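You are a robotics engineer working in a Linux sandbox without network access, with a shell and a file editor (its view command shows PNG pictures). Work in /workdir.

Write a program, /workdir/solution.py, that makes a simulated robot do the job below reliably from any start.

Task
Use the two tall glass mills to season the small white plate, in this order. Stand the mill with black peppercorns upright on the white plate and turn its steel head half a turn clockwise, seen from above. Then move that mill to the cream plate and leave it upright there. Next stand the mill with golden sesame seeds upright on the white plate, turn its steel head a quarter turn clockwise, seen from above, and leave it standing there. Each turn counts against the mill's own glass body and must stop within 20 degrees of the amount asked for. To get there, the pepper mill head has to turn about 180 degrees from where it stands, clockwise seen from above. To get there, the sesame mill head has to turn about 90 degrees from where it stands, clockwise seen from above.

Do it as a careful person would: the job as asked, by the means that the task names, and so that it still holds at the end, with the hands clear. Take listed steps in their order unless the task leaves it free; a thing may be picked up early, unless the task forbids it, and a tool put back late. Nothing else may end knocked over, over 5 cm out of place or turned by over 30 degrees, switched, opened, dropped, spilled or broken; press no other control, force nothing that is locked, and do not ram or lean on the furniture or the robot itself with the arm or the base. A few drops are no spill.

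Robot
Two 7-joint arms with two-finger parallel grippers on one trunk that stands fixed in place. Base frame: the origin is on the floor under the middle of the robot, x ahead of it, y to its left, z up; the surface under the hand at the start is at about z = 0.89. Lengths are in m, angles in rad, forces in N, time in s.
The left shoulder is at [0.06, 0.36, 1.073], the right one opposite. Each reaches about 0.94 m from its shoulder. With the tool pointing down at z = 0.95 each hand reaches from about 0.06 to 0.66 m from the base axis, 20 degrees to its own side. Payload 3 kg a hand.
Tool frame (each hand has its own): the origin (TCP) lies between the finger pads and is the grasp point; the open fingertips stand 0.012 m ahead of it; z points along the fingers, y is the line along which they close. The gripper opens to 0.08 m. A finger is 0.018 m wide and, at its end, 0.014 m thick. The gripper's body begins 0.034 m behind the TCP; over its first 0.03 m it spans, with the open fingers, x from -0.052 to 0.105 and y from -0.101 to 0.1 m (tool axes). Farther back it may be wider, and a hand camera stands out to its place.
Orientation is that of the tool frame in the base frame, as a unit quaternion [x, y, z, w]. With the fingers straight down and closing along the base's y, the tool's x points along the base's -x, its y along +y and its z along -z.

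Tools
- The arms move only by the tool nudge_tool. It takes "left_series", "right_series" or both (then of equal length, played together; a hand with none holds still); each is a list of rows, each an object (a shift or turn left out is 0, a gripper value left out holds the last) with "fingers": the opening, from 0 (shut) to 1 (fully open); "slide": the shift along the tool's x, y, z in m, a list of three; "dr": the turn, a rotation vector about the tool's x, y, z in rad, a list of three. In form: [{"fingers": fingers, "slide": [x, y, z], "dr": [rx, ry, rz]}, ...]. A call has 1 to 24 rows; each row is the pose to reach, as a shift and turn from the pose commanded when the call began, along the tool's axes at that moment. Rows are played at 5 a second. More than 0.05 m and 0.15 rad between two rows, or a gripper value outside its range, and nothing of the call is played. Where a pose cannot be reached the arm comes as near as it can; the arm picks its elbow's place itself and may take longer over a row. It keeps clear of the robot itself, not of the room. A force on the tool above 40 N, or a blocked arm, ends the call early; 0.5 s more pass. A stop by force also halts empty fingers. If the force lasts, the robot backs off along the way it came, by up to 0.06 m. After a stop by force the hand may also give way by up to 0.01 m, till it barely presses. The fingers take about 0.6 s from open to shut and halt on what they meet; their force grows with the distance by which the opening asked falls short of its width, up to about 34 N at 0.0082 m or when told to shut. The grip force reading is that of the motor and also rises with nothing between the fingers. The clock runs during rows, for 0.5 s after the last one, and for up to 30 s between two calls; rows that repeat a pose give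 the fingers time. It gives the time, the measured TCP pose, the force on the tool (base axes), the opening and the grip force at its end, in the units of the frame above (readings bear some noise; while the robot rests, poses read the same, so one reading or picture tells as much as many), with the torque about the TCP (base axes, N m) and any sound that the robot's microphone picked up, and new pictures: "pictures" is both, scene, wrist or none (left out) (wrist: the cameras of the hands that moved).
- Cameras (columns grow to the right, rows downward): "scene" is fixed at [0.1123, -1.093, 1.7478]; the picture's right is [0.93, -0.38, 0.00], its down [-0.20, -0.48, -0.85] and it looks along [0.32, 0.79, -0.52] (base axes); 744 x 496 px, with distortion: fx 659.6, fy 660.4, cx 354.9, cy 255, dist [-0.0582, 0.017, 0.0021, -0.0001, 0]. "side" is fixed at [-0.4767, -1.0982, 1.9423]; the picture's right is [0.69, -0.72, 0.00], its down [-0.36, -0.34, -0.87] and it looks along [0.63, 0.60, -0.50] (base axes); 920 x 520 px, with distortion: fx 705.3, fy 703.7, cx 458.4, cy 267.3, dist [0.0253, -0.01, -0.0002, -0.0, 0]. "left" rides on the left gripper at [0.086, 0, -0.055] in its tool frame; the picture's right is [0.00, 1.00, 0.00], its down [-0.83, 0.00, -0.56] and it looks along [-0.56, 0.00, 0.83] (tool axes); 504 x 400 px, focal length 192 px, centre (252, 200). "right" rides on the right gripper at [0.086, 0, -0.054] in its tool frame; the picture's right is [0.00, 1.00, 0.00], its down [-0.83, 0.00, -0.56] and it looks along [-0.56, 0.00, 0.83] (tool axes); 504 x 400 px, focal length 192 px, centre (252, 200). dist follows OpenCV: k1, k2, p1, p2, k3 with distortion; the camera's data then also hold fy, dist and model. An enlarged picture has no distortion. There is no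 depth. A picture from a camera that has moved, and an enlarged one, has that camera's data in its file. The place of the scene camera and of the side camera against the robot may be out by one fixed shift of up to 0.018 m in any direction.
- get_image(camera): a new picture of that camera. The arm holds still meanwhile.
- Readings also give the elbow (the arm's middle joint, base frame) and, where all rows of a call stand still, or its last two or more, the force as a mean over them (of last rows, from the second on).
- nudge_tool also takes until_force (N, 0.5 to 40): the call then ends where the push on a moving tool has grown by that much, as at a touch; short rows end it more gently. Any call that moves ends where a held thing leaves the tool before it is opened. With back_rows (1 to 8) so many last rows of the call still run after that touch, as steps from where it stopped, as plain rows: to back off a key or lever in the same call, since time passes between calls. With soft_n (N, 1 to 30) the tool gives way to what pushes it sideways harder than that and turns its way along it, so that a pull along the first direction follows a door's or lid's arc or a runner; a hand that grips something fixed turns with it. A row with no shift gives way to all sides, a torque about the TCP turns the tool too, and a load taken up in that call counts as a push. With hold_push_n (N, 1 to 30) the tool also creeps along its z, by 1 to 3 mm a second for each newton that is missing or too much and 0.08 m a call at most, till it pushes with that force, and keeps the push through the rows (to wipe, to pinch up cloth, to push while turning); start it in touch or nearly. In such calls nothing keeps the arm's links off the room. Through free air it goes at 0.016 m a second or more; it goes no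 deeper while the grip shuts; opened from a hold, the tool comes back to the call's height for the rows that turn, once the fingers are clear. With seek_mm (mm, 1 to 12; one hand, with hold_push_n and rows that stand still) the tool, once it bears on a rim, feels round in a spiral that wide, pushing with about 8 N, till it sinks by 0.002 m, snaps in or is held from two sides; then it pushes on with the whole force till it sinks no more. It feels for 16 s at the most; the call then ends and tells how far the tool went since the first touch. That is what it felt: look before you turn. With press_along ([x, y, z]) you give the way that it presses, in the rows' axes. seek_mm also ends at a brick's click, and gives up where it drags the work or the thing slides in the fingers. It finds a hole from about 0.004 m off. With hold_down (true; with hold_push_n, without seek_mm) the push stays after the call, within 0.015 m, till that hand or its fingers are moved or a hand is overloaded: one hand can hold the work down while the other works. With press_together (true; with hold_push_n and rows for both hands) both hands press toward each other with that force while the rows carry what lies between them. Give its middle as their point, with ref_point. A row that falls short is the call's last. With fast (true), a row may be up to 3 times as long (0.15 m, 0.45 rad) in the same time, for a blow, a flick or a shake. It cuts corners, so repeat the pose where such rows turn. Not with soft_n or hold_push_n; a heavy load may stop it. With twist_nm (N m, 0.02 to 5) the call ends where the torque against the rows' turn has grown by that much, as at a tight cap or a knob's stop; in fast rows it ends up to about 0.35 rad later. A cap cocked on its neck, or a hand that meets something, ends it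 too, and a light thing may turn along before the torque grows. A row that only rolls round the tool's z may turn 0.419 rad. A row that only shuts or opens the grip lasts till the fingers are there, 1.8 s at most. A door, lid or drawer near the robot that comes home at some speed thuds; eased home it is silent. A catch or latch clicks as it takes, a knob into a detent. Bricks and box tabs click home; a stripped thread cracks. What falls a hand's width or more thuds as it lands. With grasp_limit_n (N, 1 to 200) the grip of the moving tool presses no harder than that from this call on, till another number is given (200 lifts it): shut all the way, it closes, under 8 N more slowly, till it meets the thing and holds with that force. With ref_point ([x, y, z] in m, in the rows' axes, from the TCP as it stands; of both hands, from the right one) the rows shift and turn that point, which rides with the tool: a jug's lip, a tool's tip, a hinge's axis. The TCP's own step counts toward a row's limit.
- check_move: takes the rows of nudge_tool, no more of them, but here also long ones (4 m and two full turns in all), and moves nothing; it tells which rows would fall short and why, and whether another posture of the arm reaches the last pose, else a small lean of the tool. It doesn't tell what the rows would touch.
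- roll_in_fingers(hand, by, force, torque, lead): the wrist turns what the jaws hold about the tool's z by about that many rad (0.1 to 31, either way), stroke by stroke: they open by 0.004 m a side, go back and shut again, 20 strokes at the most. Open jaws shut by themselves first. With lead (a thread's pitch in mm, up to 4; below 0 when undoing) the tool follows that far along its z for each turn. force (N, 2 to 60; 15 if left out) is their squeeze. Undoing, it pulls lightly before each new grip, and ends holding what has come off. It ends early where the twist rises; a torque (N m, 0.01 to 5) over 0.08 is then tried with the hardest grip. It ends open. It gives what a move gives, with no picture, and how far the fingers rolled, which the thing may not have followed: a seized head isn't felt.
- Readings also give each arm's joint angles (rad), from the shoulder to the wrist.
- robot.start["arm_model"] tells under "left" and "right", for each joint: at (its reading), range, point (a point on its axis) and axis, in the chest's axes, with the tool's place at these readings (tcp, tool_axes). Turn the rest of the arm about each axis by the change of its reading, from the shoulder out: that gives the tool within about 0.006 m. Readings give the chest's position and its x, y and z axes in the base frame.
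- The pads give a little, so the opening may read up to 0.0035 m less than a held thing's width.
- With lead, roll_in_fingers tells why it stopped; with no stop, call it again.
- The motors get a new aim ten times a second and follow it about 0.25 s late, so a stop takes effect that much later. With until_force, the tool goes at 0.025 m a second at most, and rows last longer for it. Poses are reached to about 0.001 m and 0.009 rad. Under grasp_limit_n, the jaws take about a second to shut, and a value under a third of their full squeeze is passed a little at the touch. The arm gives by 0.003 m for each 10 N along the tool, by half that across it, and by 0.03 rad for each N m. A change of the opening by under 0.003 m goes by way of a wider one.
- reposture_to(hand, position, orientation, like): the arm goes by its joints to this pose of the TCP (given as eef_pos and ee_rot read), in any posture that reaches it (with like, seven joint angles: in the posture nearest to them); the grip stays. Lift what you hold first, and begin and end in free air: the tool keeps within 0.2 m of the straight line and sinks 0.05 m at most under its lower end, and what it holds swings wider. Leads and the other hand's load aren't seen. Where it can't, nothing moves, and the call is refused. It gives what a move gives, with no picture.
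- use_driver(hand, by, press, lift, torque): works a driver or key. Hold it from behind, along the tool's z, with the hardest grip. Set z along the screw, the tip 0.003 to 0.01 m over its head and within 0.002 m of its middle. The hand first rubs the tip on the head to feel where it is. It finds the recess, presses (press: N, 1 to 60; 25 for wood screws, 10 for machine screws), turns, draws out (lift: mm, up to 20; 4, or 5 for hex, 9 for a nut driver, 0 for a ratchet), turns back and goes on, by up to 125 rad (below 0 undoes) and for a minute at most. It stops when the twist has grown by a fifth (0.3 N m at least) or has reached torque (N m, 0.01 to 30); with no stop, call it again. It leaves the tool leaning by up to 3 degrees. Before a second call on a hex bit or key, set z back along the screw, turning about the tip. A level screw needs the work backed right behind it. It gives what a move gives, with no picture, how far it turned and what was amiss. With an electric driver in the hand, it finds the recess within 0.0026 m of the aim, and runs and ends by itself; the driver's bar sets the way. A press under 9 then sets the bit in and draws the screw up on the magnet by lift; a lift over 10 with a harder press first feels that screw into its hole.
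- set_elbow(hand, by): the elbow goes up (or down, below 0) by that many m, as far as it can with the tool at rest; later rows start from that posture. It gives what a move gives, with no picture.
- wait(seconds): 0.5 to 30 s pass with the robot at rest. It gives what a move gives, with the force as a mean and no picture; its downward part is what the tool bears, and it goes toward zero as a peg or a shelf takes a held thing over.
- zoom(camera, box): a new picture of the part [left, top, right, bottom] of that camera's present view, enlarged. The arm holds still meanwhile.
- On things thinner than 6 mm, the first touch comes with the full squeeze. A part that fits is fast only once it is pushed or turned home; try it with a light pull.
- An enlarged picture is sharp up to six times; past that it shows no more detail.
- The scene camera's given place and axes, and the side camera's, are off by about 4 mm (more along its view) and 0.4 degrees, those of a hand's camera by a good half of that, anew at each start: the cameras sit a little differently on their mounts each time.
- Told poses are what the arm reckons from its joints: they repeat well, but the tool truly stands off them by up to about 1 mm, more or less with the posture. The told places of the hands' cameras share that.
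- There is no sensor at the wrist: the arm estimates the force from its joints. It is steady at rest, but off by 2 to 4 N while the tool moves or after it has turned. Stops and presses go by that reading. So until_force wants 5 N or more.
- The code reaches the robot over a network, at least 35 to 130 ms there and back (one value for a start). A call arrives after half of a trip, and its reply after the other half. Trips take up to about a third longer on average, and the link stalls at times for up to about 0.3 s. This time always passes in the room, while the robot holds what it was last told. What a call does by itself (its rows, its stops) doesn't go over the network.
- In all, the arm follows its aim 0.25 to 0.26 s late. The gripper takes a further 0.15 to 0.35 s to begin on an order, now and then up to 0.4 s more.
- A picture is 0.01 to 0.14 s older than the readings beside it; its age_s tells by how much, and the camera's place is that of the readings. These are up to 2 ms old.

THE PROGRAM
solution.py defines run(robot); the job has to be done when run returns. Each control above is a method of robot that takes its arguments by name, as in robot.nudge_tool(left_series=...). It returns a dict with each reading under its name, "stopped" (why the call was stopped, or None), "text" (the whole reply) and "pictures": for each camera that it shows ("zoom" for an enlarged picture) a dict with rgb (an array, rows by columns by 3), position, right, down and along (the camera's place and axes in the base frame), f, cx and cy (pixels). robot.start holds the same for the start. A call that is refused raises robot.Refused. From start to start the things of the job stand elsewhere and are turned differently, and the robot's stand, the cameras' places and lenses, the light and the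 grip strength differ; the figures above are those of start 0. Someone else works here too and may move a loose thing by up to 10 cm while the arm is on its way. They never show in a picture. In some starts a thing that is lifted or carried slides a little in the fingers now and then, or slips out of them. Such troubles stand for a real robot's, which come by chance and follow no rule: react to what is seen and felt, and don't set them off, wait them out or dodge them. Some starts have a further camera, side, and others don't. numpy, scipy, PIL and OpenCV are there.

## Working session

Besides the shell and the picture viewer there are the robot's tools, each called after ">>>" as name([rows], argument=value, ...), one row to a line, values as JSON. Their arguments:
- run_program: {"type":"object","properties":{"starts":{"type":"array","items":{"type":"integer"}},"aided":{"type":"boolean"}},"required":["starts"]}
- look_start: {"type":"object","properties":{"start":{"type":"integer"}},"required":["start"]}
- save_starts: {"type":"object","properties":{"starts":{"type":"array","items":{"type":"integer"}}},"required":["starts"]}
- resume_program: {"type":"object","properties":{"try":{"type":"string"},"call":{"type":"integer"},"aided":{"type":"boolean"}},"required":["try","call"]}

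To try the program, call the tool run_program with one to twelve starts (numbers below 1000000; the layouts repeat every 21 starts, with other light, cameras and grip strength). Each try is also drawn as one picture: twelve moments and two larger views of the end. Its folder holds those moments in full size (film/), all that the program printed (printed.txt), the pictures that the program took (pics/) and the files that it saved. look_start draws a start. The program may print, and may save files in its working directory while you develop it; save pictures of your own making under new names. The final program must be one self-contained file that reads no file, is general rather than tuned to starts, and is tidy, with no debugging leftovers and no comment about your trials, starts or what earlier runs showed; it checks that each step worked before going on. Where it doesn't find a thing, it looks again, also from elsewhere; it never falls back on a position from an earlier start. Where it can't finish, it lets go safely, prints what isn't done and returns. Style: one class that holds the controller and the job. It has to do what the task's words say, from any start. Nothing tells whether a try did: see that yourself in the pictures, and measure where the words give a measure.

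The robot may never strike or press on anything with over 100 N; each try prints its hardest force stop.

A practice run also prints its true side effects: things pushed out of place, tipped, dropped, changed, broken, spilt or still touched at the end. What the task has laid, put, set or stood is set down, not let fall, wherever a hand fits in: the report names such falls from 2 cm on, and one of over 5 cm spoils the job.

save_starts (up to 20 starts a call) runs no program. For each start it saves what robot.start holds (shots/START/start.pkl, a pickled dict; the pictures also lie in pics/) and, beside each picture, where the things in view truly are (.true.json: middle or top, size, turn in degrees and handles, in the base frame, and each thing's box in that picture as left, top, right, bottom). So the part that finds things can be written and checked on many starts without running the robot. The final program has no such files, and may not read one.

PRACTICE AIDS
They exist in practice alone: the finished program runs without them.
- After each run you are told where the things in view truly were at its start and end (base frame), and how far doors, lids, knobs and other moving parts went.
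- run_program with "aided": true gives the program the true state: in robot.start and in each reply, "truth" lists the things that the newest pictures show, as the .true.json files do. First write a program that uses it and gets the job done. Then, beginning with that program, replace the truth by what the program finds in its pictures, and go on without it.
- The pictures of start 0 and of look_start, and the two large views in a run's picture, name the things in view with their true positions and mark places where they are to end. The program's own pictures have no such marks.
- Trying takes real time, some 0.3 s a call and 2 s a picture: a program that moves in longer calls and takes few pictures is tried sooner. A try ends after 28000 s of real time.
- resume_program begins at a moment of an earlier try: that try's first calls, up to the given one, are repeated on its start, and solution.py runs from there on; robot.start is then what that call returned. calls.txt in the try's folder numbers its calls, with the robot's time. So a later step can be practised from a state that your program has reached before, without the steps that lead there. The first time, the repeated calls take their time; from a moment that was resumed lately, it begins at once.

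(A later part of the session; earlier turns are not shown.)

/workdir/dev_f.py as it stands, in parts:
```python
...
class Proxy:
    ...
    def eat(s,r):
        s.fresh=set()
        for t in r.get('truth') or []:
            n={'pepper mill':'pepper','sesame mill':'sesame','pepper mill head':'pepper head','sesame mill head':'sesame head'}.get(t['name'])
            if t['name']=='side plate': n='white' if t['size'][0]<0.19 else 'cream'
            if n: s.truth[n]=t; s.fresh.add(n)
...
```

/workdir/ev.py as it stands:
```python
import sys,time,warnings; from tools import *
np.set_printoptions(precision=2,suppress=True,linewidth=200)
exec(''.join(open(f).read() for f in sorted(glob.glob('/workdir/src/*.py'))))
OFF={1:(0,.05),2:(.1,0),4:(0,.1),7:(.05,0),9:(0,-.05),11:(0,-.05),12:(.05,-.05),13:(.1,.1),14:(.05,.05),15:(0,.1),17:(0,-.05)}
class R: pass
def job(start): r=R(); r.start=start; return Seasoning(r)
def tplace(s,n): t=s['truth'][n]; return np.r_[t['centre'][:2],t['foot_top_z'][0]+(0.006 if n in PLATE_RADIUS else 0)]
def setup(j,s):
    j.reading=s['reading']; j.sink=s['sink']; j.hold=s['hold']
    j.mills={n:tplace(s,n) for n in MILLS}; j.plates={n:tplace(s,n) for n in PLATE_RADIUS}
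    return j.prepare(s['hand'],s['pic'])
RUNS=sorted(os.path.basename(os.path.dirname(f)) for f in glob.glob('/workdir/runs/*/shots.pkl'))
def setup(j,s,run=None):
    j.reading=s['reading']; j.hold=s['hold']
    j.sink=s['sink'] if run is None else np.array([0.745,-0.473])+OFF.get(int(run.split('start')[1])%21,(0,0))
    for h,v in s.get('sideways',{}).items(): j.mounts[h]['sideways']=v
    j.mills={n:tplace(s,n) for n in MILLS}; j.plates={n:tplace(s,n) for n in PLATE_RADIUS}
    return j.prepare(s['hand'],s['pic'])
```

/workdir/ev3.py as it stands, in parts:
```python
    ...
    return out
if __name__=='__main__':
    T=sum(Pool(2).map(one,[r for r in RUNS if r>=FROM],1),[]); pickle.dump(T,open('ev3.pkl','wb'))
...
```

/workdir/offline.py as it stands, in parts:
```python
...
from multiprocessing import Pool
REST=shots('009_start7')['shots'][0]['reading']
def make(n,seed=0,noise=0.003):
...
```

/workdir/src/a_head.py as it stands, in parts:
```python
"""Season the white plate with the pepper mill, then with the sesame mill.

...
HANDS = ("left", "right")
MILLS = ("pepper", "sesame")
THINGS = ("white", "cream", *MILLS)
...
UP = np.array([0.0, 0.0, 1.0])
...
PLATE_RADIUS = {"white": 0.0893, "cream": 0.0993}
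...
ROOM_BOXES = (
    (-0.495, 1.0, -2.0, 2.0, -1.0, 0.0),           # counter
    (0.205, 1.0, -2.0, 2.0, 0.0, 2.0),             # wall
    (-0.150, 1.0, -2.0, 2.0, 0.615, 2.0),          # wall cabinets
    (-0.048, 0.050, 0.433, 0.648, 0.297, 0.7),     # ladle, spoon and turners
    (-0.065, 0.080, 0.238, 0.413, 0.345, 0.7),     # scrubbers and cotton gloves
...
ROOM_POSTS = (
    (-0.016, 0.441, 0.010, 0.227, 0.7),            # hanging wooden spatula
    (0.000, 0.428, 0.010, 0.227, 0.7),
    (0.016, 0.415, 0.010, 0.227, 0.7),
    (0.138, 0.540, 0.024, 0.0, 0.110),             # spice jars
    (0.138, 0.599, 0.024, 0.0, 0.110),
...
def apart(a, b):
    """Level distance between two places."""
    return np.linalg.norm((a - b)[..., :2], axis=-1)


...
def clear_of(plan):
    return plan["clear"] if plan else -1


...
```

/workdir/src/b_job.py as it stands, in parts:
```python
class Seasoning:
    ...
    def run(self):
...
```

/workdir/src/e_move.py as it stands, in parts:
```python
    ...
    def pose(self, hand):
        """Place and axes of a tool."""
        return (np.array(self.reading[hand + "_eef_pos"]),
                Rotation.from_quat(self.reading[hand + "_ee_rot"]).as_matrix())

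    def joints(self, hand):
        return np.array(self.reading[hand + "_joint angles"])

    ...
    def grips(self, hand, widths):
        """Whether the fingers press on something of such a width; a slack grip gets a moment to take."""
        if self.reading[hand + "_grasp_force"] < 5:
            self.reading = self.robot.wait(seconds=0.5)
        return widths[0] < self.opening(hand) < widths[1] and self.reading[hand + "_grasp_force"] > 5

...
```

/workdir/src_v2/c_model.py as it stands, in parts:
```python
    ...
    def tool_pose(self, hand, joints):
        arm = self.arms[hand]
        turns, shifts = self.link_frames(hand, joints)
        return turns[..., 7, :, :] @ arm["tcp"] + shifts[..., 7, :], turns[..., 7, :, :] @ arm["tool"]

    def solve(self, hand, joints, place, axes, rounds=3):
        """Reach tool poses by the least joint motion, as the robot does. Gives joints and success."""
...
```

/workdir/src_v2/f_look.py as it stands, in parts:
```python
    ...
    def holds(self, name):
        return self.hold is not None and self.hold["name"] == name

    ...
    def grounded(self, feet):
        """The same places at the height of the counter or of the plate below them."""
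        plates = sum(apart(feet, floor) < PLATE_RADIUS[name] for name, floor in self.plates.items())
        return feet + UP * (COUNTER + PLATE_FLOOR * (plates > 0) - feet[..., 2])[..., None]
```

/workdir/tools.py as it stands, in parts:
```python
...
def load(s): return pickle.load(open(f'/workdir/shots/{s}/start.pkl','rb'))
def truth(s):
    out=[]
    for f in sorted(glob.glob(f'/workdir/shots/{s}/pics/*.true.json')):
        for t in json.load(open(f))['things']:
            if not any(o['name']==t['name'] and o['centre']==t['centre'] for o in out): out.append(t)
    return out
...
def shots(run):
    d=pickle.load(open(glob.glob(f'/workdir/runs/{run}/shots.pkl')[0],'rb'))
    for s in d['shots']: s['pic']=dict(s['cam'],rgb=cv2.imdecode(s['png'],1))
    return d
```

```bash
cd /workdir && export OMP_NUM_THREADS=1 && cat > sim.py <<'EOF'
"""kinematic stand-in on made-up layouts: python sim.py FIRST LAST"""
from ev import *
from multiprocessing import Pool
import io,contextlib
REST=shots('009_start7')['shots'][0]['reading']; START=load(0)
REL=[]
for n in range(21):
    sink=np.array([0.745,-0.473])+OFF.get(n,(0,0)); d={'off':np.array(OFF.get(n,(0,0)))}
    for t in truth(n):
        if t['name'] in('pepper mill','sesame mill'): d[t['name'][:6]]=t['centre'][:2]-sink
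        if t['name']=='side plate': d['white' if t['size'][0]<0.19 else 'cream']=t['centre'][:2]-sink
    REL.append(d)
def layout(seed):
    if seed<21: return REL[seed]
    g=np.random.default_rng(seed); R=dict(PLATE_RADIUS,pepper=.031,sesame=.031)
    while 1:
        d={k:REL[g.integers(21)][k]+(g.normal(0,.02,2) if k!='off' else 0) for k in REL[0]}
        ok=all(np.linalg.norm(d[a]-d[b])>R[a]+R[b]+.035 for a in R for b in R if a<b)
        for a in R:
            x,y=d[a]; ok&=all(np.hypot(x-p[0],y-p[1])>R[a]+p[2]+.002 for p in ROOM_POSTS if p[3]==0)
            ok&=all(np.hypot(x-np.clip(x,*b[:2]),y-np.clip(y,*b[2:4]))>R[a]+.002 for b in ROOM_BOXES if b[4]==0) and x>-.495+R[a] and x+d['off'][0]<.175
        if ok: return d
class Fake:
    class Refused(Exception): pass
    start=START
    def wait(s,seconds): return s.r
    def put(s,h,q):
        p,A=s.j.tool_pose(h,q); s.r=dict(s.r); s.r[h+'_joint angles']=q; s.r[h+'_eef_pos']=p; s.r[h+'_ee_rot']=Rotation.from_matrix(A).as_quat()
        if s.held.get(h): n,z=s.held[h]; s.true[n]=p-z*UP
        return s.r
    def reposture_to(s,hand,like,**k): s.r=dict(s.r,stopped=None); return s.put(hand,np.array(like))
    def nudge_tool(s,until_force=None,**k):
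        (h,rows),=k.items(); h=h[:-7]; p,A=s.j.pose(h); s.r=dict(s.r,stopped=None)
        for row in rows:
            if 'fingers' in row:
                w=row['fingers']*.08; s.held[h]=None; f=0
                for n in MILLS:
                    z=p[2]-s.true[n][2]
                    if w==0 and apart(p,s.true[n])<.012: w,f=(.042 if z<.15 else .058),30; s.held[h]=(n,z) if z<.15 else None
                s.r[h+'_width'],s.r[h+'_grasp_force']=w,f; continue
            P=p+A@row['slide']; B=A@Rotation.from_rotvec(row['dr']).as_matrix(); stop=False
            if until_force and s.held.get(h):
                z=s.j.grounded(P)[2]+s.held[h][1]
                if P[2]<z: P[2]=z; stop=True
            s.put(h,s.j.solve(h,np.array(s.r[h+'_joint angles'])[None],P[None],B[None],6)[0][0])
            if stop: s.r['stopped']='force'; break
        return s.r
class Sim(Seasoning):
    def survey(s): s.look()
    def look(s,*a,**k):
        for n in THINGS:
            if not s.holds(n): (s.mills if n in MILLS else s.plates)[n]=s.robot.true[n].round(4)+np.r_[s.g.normal(0,.001,2),0]
        for n in MILLS:
            if not s.holds(n): s.mills[n]=s.grounded(s.mills[n])
        return set(THINGS)
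    def plan_turn(s,n): r=super().plan_turn(n); s.notes.append('T:none' if not r else 'T%.0f/%.2f'%(np.degrees(r['span']),r['clear'])); return r
    def plan_onward(s,g): r=super().plan_onward(g); s.notes.append('c%.2f'%clear_of(r)); return r
    def plan_detour(s,*a): r=super().plan_detour(*a); s.notes.append('D:'+(r['name'] if r else 'none')); return r
    def take(s,n,g): r=super().take(n,g); s.notes.append('%s%s%.2f%s'%(n[0],g['hand'][0].upper(),g['clear'],'' if r else '!')); return r
def make(seed):
    d=layout(seed); f=Fake(); j=f.j=Sim(f); f.r=j.reading=dict(REST,stopped=None); f.held={}; j.rest={h:j.joints(h) for h in HANDS}; j.notes=[]; j.g=np.random.default_rng(seed)
    j.sink=np.array([0.745,-0.473])+d['off']; f.true={n:np.r_[d[n]+j.sink,.89 if n in MILLS else .896] for n in THINGS}; return j,d
def one(seed):
    j,d=make(seed); t=time.time(); o=io.StringIO()
    with contextlib.redirect_stdout(o): j.run()
    return seed,o.getvalue().startswith('Done'),o.getvalue().splitlines()[0][9:60],' '.join('%s(%d,%d)'%(k[0],*v*1e3) for k,v in sorted(d.items())),' '.join(j.notes),round(time.time()-t)
if __name__=='__main__':
    S=range(int(sys.argv[1]),int(sys.argv[2])) if len(sys.argv)==3 else eval(sys.argv[1])
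    for r in Pool(2).imap_unordered(one,S): print('ok  ' if r[1] else 'FAIL',r[0],'' if r[1] else r[2],*r[3:],flush=True)
EOF
timeout 560 python sim.py 100 160 > sim1.txt 2>&1; wc -l sim1.txt; grep -v "^ok" sim1.txt | cut -c1-260; grep "^ok" sim1.txt | grep "D:\|!\|none" | cut -c1-240
```

```text
60 sim1.txt
ok   101  c(-35,205) o(0,0) p(11,509) s(-25,387) w(-380,451) pR1.00 c1.00 T90/1.00 pL1.00! T90/1.00 pL1.00 pR1.00 c1.00 sL1.00 c1.00 T90/1.00 sL1.00 18
ok   107  c(-132,148) o(0,0) p(61,495) s(20,364) w(-375,483) pR1.00 c1.00 T90/1.00 pR1.00! T90/1.00 pL1.00 pL1.00 c1.00 sL1.00 c1.00 T90/1.00 sL1.00 17
ok   119  c(-189,313) o(0,0) p(22,463) s(148,437) w(-388,469) pR1.00 c1.00 T90/1.00 pL1.00 pL1.00 c1.00 D:none sL0.15 c0.52 T90/1.00 sL1.00 28
ok   129  c(-330,155) o(0,0) p(-32,456) s(166,450) w(-280,514) pL1.00 c1.00 T90/1.00 pR1.00 pR1.00 c1.00 D:none sL0.19 c0.69 T90/1.00 sR1.00 26
ok   138  c(-318,152) o(0,50) p(124,404) s(28,384) w(-238,601) D:sesame sR1.00 c1.00 pR0.70 c0.91 T90/1.00 pR1.00 pR1.00 c1.00 sR1.00 c1.00 T90/1.00 sR1.00 22
ok   144  c(-383,294) o(0,0) p(36,498) s(169,423) w(-114,537) pL1.00 c1.00 T45/1.00 pL1.00 pL1.00 c1.00 D:none sR0.24 c0.29 T45/1.00 sL1.00 28
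ok   157  c(-148,242) o(0,100) p(123,465) s(-66,392) w(-125,539) D:sesame sL1.00 c1.00 pR0.91 c0.88 T90/1.00 pR1.00 pL1.00 c1.00 sR1.00 c1.00 T90/1.00 sR1.00 12
```

```bash
cd /workdir && ls && wc -l solution.py && cat solution.py | sed -n 1,420p
```

```text
base.py
build.py
dbg1.py
dbg2.py
dbg3.py
dev_f.py
dev_fault.py
dev_log.py
dev_truth.py
ed.py
ev.py
ev1.py
ev2.py
ev3.pkl
ev3.py
exp.py
final_v1.py
kin.py
model.py
o1.txt
o2.txt
offline.py
pics
runs
shots
sim.py
sim1.txt
solution.py
src
src_v2
st.py
start0
tools.py
v
1137 solution.py
"""Season the white plate with the pepper mill, then with the sesame mill.

One hand takes a mill by its neck from the side, which fits under the hanging
utensils, and keeps hold of the glass while the other hand turns the head.
Mills, plates and the sink are found with the hand cameras; every move is
checked beforehand against a ball model of the arms and a map of the room.
Lengths are in metres and angles in radians.
"""
import cv2
import numpy as np
from scipy.spatial.transform import Rotation

HANDS = ("left", "right")
MILLS = ("pepper", "sesame")
THINGS = ("white", "cream", *MILLS)
OTHER = {"left": "right", "right": "left", "pepper": "sesame", "sesame": "pepper"}
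SIDE = {"left": 1.0, "right": -1.0}
UP = np.array([0.0, 0.0, 1.0])
CIRCLE = np.array([(np.cos(a), np.sin(a), 0) for a in np.arange(64) * np.pi / 32])
COUNTER = 0.89
FULL_OPENING = 0.08

PLATE_RADIUS = {"white": 0.0893, "cream": 0.0993}
PLATE_RIM = 0.02
PLATE_FLOOR = 0.006

# A mill as a stack of cylinders: radius, bottom and top above its foot.
MILL_SHAPE = ((0.0305, 0.0, 0.04), (0.026, 0.04, 0.075), (0.0215, 0.075, 0.124),
              (0.023, 0.124, 0.145), (0.026, 0.145, 0.165), (0.0295, 0.165, 0.187))
MILL_RADIUS, MILL_HEIGHT = 0.0305, 0.187
FILL_RADIUS, FILL_TAPER, FILL_BOTTOM = 0.0275, 0.125, 0.005
HEAD_GRIP = 0.176
# Heights to grip a mill at, best first, each with its least lift. That keeps a carried mill
# off the counter even if it slides in the fingers, until it widens and is caught.
CARRY_GRIPS = ((0.111, 0.009), (0.128, 0.010))
HOLD_GRIPS = ((0.098, 0.0), (0.068, 0.0))
BODY_WIDTHS = (0.036, 0.052)
HEAD_WIDTHS = (0.052, 0.064)
WAY_OUT = 0.07
STEADYING = 0.0012      # how far the holding hand bears down, to keep the mill on the plate
TURN_SLACK = np.radians(4)

# Where the left hand looks from (the right one opposite): x, y, z and yaw. It rests at the first.
VIEWPOINTS = ((0.35, 0.41, 1.31, -0.8), (0.38, 0.12, 1.32, -0.2), (0.47, 0.36, 1.27, -1.3),
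              (0.28, 0.26, 1.27, -0.4))

# The part of the counter that is searched, as a grid for top views.
CELL = 0.002
PALENESS = np.float32([1, -2.5, 1])
EDGE_NOISE = 0.015
GRID = np.stack(np.meshgrid(np.arange(0.16, 1.1, CELL), np.arange(-0.8, 0.5, CELL), COUNTER,
                            indexing="ij"), axis=-1)[:, :, 0]
SINK_DEPTH, SINK_FROM_EDGE = 0.361, 0.495

# Places to keep out of, measured from the sink's far left corner at counter height.
# Boxes are x, y and z ranges; posts are x, y, radius, bottom and top.
ROOM_BOXES = (
    (-0.495, 1.0, -2.0, 2.0, -1.0, 0.0),           # counter
    (0.205, 1.0, -2.0, 2.0, 0.0, 2.0),             # wall
    (-0.150, 1.0, -2.0, 2.0, 0.615, 2.0),          # wall cabinets
    (-0.048, 0.050, 0.433, 0.648, 0.297, 0.7),     # ladle, spoon and turners
    (-0.065, 0.080, 0.238, 0.413, 0.345, 0.7),     # scrubbers and cotton gloves
    (-0.080, 0.085, 0.133, 0.233, 0.315, 0.7),     # rubber gloves
    (-0.055, 0.085, 0.133, 0.223, 0.228, 0.7),     # their fingers
    (0.085, 0.2, 0.328, 0.370, 0.0, 0.045),        # sloping knife block, in steps
    (0.085, 0.2, 0.298, 0.328, 0.0, 0.075),
    (0.085, 0.2, 0.258, 0.298, 0.0, 0.120),
    (0.085, 0.2, 0.073, 0.258, 0.0, 0.190),
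    (0.085, 0.2, -0.107, 0.073, 0.0, 0.330),       # utensil crocks
    (-0.150, 0.2, -1.000, -0.107, 0.0, 0.400),     # bottles and tap
    (-0.100, 0.2, 0.848, 2.0, 0.0, 0.130),         # drinking glass
    (0.040, 0.2, 0.838, 2.0, 0.0, 0.260),          # measuring jug
    (-0.235, 0.2, 0.913, 2.0, 0.0, 0.070),         # bowl and scale
)
ROOM_POSTS = (
    (-0.016, 0.441, 0.010, 0.227, 0.7),            # hanging wooden spatula
    (0.000, 0.428, 0.010, 0.227, 0.7),
    (0.016, 0.415, 0.010, 0.227, 0.7),
    (0.138, 0.540, 0.024, 0.0, 0.110),             # spice jars
    (0.138, 0.599, 0.024, 0.0, 0.110),
    (0.138, 0.661, 0.024, 0.0, 0.110),
    (0.140, 0.753, 0.040, 0.0, 0.055),             # pinch bowls
    (0.030, 0.783, 0.040, 0.0, 0.055),
    (-0.160, 0.778, 0.043, 0.0, 0.096),            # mug and its handle
    (-0.178, 0.828, 0.022, 0.0, 0.090),
)

# Balls around the upright right arm (the left is its mirror image):
# link, x, y and z from the shoulder, radius.
ARM_BALLS = (
    (0, 0, 0, -0.20, 0.06), (1, 0, 0, -0.13, 0.058), (1, 0, -0.035, -0.065, 0.058),
    (1, 0, -0.07, 0, 0.06), (2, 0, 0, 0, 0.06), (2, 0, 0.07, 0, 0.06),
    (2, 0, 0.035, 0.065, 0.058), (2, 0, 0, 0.14, 0.06), (3, 0, 0, 0.215, 0.06),
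    (3, 0.04, 0.03, 0.275, 0.058), (3, 0.0825, 0.052, 0.316, 0.06),
    (4, 0.0825, -0.052, 0.316, 0.06), (4, 0.04, -0.03, 0.357, 0.06), (4, 0, 0, 0.405, 0.06),
    (5, 0, 0, 0.47, 0.06), (5, 0, 0.03, 0.515, 0.055), (5, 0, 0.075, 0.56, 0.035),
    (5, 0, 0.087, 0.605, 0.035), (5, 0, 0.092, 0.65, 0.038), (5, 0, 0.08, 0.70, 0.054),
    (5, 0, 0.035, 0.70, 0.05), (6, 0, -0.009, 0.70, 0.052), (6, -0.044, -0.009, 0.70, 0.05),
    (6, -0.088, 0, 0.658, 0.05), (6, -0.088, 0, 0.70, 0.048), (6, -0.088, 0, 0.735, 0.047),
    (7, -0.088, 0, 0.77, 0.047), (7, -0.088, -0.06, 0.778, 0.032), (7, -0.088, 0.085, 0.80, 0.02),
)
# Balls around the gripper, in its tool frame: x, y, z, radius. A finger's y counts from its pad.
PALM_BALLS = (tuple((0, y, -0.056, 0.02) for y in np.linspace(-0.084, 0.084, 9))
              + tuple((0, y, -0.086, 0.026) for y in np.linspace(-0.074, 0.074, 5)))
CAMERA_BALLS = ((0.091, 0, -0.069, 0.019), (0.055, 0, -0.084, 0.012))
FINGER_BALLS = ((0.003, 0.0072, 0.002, 0.0075), (-0.003, 0.0072, 0.002, 0.0075),
                (0, 0.015, -0.016, 0.009), (0, 0.018, -0.031, 0.01))
MAST_BALLS = (tuple((-0.17, 0, z, 0.05) for z in np.arange(0.9, 1.5, 0.08))
              + ((-0.13, 0.05, 1.55, 0.1), (-0.13, -0.05, 1.55, 0.1)))

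# Clearances are told as a share of the gap that is wanted around each part.
WANTED_GAP = {"arm": 0.03, "palm": 0.02, "camera": 0.014, "finger": 0.006, "mill": 0.02}
GOOD, TIGHT, PASSABLE = 0.6, 0.25, 0.05
TRIES = 7


def unit(vectors):
    return vectors / np.linalg.norm(vectors, axis=-1, keepdims=True)


def heading(yaw):
    return np.stack([np.cos(yaw), np.sin(yaw), np.zeros_like(yaw)], axis=-1)


def tool_axes(yaw, pitch, camera_up=True):
    """Axes of a tool that points along yaw, dips by pitch and closes its fingers level."""
    yaw, pitch, camera_up = np.broadcast_arrays(np.asarray(yaw, float), pitch, camera_up)
    z = heading(yaw) * np.cos(pitch)[..., None] - UP * np.sin(pitch)[..., None]
    y = heading(yaw + np.where(camera_up, -np.pi / 2, np.pi / 2))
    return np.stack([np.cross(y, z), y, z], axis=-1)


def grasp_pose(grasp, foot):
    return foot + UP * grasp["height"], tool_axes(grasp["yaw"], grasp["pitch"])


def viewpoint(hand, x, y, z, yaw):
    return np.array([x, y * SIDE[hand], z]), tool_axes(yaw * SIDE[hand], 1.3, False)


def spread(corners, steps):
    """Points along a polyline, so many for each leg, without its first corner."""
    return np.array([a + (b - a) * k / n for a, b, n in zip(corners, corners[1:], steps)
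                     for k in range(1, n + 1)])


def between(pose, goal, step):
    """Tool poses in a straight line from one to another, at most a step and a small turn apart."""
    (place, axes), (goal_place, goal_axes) = pose, goal
    turn = Rotation.from_matrix(axes.T @ goal_axes).as_rotvec()
    count = int(max(np.linalg.norm(goal_place - place) / step, np.linalg.norm(turn) / 0.11)) + 1
    return [(place + share * (goal_place - place), axes @ Rotation.from_rotvec(share * turn).as_matrix())
            for share in np.arange(1, count + 1) / count]


def apart(a, b):
    """Level distance between two places."""
    return np.linalg.norm((a - b)[..., :2], axis=-1)


def ramp(values, zero, one):
    return np.clip((values - zero) / (one - zero), 0, 1)


def project(camera, points):
    """Columns and rows of points in a picture; those behind the camera land far outside it."""
    rays = (points - camera["position"]) @ np.array([camera["right"], camera["down"], camera["along"]]).T
    pixels = camera["f"] * rays[..., :2] / rays[..., 2:].clip(1e-4) + (camera["cx"], camera["cy"])
    return (pixels - 0.5).clip(-2e4, 2e4).astype(np.float32)


def sample(view, image, points):
    """An image's values at a table of points; NaN where they are out of sight."""
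    return cv2.remap(image.astype(np.float32), project(view, points), None, cv2.INTER_LINEAR,
                     borderValue=(np.nan,) * 3)


def tones(rgb):
    """Brightness, redness and yellowness on a log scale, where light and colour cast only add."""
    red, green, blue = np.moveaxis(np.log(rgb + np.float32(4)), -1, 0)
    return np.stack([(red + green + blue) / 3, red - green, green - blue], axis=-1)


def around(view, feet, radii, heights, turns):
    """Points on mills as a camera sees them: a turn of 0 faces it, 1 and -1 are the two sides."""
    toward = view["position"] - feet
    side = np.arccos((radii / apart(view["position"], feet)[:, None]).clip(0, 1))
    angles = np.arctan2(toward[:, 1], toward[:, 0])[:, None] + turns * side
    return feet[:, None] + heading(angles) * radii[:, None] + UP * heights[:, None]


def covered(view, outlines):
    """The pixels that these convex shapes cover."""
    mask = np.zeros(view["rgb"].shape[:2], np.uint8)
    for outline in outlines:
        if ((outline - view["position"]) @ view["along"]).min() > 0:
            cv2.fillConvexPoly(mask, cv2.convexHull(project(view, outline).round().astype(np.int32)), 1)
    return mask > 0


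def mill_outlines(feet):
    return [np.vstack([foot + (radius + 0.003) * CIRCLE + UP * height for height in heights])
            for foot in feet for radius, *heights in MILL_SHAPE]


def lattice(middle, reach, step):
    """Places around a middle, out to a reach along x and y."""
    ranges = [np.arange(-round(far / step), round(far / step) + 1) * step for far in reach]
    return middle + np.stack(np.meshgrid(*ranges, 0), axis=-1).reshape(-1, 3)


def peak(places, scores):
    """The middle of the best scoring places."""
    places, scores = places.reshape(-1, 3), scores.ravel()
    weights = (scores - scores.max() + 0.02).clip(0) * (apart(places, places[scores.argmax()]) < 0.01)
    return weights @ places / weights.sum()


def clear_of(plan):
    return plan["clear"] if plan else -1


def best_of(search):
    """The best plan of a random search, which is repeated while that plan is a tight one."""
    best = None
    for _ in range(3):
        best = max(filter(None, [best, *search()]), key=lambda plan: plan["merit"], default=None)
        if clear_of(best) > 0.85:
            break
    return best


class Seasoning:
    """The controller and the job."""

    def __init__(self, robot):
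        self.robot = robot
        self.reading = robot.start
        self.random = np.random.default_rng(0)
        self.arms, self.mounts, self.rest = {}, {}, {}
        self.sink = None                    # x and y of its far left corner
        self.mills, self.plates = {}, {}    # middles of their feet and of their floors
        self.sightings = {name: {} for name in THINGS}
        self.hold = None                    # the grasp of the hand that is around a mill's glass
        self.turned = dict.fromkeys(MILLS, 0.0)
        for hand in HANDS:
            self.build_arm(hand)
            self.build_mount(hand)

    # ---------------------------------------------------------------- the job

    def run(self):
        steps = [
            ("find the mills and the plates", self.survey),
            ("stand the pepper mill on the white plate", self.bring, "pepper", "white"),
            ("turn the pepper mill's head half a turn", self.grind, "pepper", np.pi),
            ("stand the pepper mill on the cream plate", self.bring, "pepper", "cream"),
            ("stand the sesame mill on the white plate", self.bring, "sesame", "white"),
            ("turn the sesame mill's head a quarter turn", self.grind, "sesame", np.pi / 2),
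            ("leave the pepper mill on the cream plate", self.bring, "pepper", "cream"),
            ("leave the sesame mill on the white plate", self.bring, "sesame", "white")]
        for done, (_, step, *arguments) in enumerate(steps):
            try:
                step(*arguments)
            except (RuntimeError, self.robot.Refused) as trouble:
                print("Stopped:", trouble)
                print("Not done:", "; ".join(left[0] for left in steps[done:]))
                self.give_up()
                return
        print("Done: turned the pepper mill by {:.0f} and the sesame mill by {:.0f} degrees.".format(
            *np.degrees(list(self.turned.values()))))

    def survey(self):
        """Swing the hands out to where their cameras overlook the counter, and find everything."""
        for hand in HANDS:
            self.set_fingers(hand, FULL_OPENING)
            self.glide(hand, [viewpoint(hand, *VIEWPOINTS[0])], 0.04)
            self.rest[hand] = self.joints(hand)
            self.centre_mount(hand)
        self.locate()
        self.look(*HANDS)

    def bring(self, name, plate):
        """Stand a mill on a plate, until it is seen there with the hands away."""
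        for _ in range(TRIES):
            if not self.stands_on(name, plate):
                plan = self.plan_fetch(name, self.plates[plate])
                detour = clear_of(plan) < TIGHT and self.plan_detour(name, self.plates[plate], clear_of(plan) + 0.2)
                if detour:
                    self.move_mill(detour["name"], detour["grasp"], spot=detour["spot"])
                elif plan:
                    self.move_mill(name, plan["grasp"], plate=plate)
                self.locate()
        if not self.stands_on(name, plate):
            raise RuntimeError(f"the {name} mill did not get onto the {plate} plate")

    def grind(self, name, angle):
        """Turn a mill's head clockwise on the white plate, while the other hand holds its glass."""
        for _ in range(TRIES):
            self.bring(name, "white")
            stroke = self.plan_turn(name)
            if stroke and self.take(name, stroke["grasp"]):
                self.turn_head(name, stroke, angle)
                self.park(stroke["hand"])
            self.withdraw()
            self.locate()
            if angle - self.turned[name] < TURN_SLACK:
                return
        raise RuntimeError(f"the {name} mill's head turned by only {np.degrees(self.turned[name]):.0f} degrees")

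    def give_up(self):
        """Set down what is carried, open the hands and take them away, as far as that can be done."""
        try:
            if self.hold:
                self.set_fingers(OTHER[self.hold["hand"]], FULL_OPENING)
            if self.sink is not None:
                self.withdraw()
        except (RuntimeError, self.robot.Refused) as trouble:
            print("The hands are not clear:", trouble)

    def stands_on(self, name, plate):
        return apart(self.mills[name], self.plates[plate]) < 0.02

    # ---------------------------------------------------------------- handling a mill

    def move_mill(self, name, grasp, plate=None, spot=None):
        """Make one attempt to stand a mill on a plate or on a spot of the counter."""
        if self.take(name, grasp):
            self.carry(plate, spot)
        self.withdraw()

    def take(self, name, grasp):
        """Grip a mill's glass, looking on the way in. Backs out if it has moved or the way is barred."""
        hand, planned = grasp["hand"], self.mills[name]
        self.set_fingers(hand, grasp["opening"])
        if not self.travel(hand, grasp["stage"]):
            return False
        way_back, needed = [self.pose(hand)], min(grasp["clear"] - 0.3, TIGHT)
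        for distance in (grasp["way_in"], *(d for d in (0.1, 0.05, 0) if d < grasp["way_in"] - 0.03)):
            in_place = name in self.look(hand) and apart(self.mills[name], planned) < 0.02
            pose, last = (grasp_pose(grasp, self.mills[name] - far * heading(grasp["yaw"])) for far in (distance, 0))
            if not (in_place and self.glide_clearance(hand, [pose, last], name) > needed
                    and self.glide(hand, [pose], 0.02 if distance else 0.012)):
                self.glide(hand, way_back)
                return False
            way_back.insert(0, pose)
        self.hold = dict(grasp, name=name, lifted=False, ease=0)
        return self.grip(hand, BODY_WIDTHS)

    def carry(self, plate, spot):
        """Carry the gripped mill in short legs and set it down, watching the grip and the goal."""
        hand, name = self.hold["hand"], self.hold["name"]
        way, planned, width = [], self.places(), self.opening(hand)
        self.sightings[name].clear()
        for _ in range(5 * TRIES):
            if not self.grips(hand, (width - 0.0015, width + 0.0015)):
                return
            if way or not plate:
                self.look(OTHER[hand])
            else:
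                self.search([plate], [OTHER[hand]])
            goal = self.plates[plate] if plate else spot
            if apart(self.mills[name], goal) < 0.012:
                if not self.hold["lifted"]:
                    return
                self.set_down()
                way = []
                continue
            if not way or self.moved_since(planned):
                plan, planned = self.plan_onward(goal), self.places()
                if not plan:
                    return
                way = plan["way"]
            if not self.carry_to(way.pop(0)):
                way = []

    def carry_to(self, corner):
        """Move the gripped mill to a row of its way. Tells whether it got there."""
        hold = self.hold
        hold.update(yaw=corner[3], lifted=True, ease=0.004, way_in=WAY_OUT, opening=FULL_OPENING)
        arrived = self.glide(hold["hand"], [grasp_pose(hold, corner[:3])], 0.015)
        place, axes = self.pose(hold["hand"])
        hold["yaw"] = np.arctan2(axes[1, 2], axes[0, 2])
        self.mills[hold["name"]] = place - UP * hold["height"]
        return arrived

    def set_down(self):
        """Lower the gripped mill until it is felt to stand, twice at the same height."""
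        hold = self.hold
        hand, name = hold["hand"], hold["name"]
        self.mills[name] = self.grounded(self.mills[name])
        lowest = grasp_pose(dict(hold, height=min(CARRY_GRIPS)[0] - 0.005), self.mills[name])
        for _ in range(4):
            before = self.pose(hand)[0][2]
            self.glide(hand, [lowest], 0.003, until_force=7)
            if before - self.pose(hand)[0][2] < 0.002:
                break
        hold["lifted"] = False

    def put_aside(self):
        """Set the lifted mill down where it is, or on the nearest free spot if a plate's rim is below.

        It may have slipped, so it is taken to hang as low as it can.
        """
        name = self.hold["name"]
        if self.over_rim(self.mills[name]):
            slip = self.mills[name][2] - COUNTER - PLATE_FLOOR
            self.hold["height"] += slip
            self.mills[name] = self.mills[name] - slip * UP
            spots = sorted(self.free_spots(name), key=lambda spot: apart(spot, self.mills[name]))
            for corner in next(filter(None, map(self.plan_onward, spots[:20])), {"way": []})["way"]:
                self.carry_to(corner)
        self.set_down()

    def withdraw(self):
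        """Let go of the mill once it stands, back away from it and bring both arms to rest."""
        if self.hold:
            if self.hold["lifted"] and self.opening(self.hold["hand"]) > BODY_WIDTHS[0]:
                self.put_aside()
            self.let_go()
```

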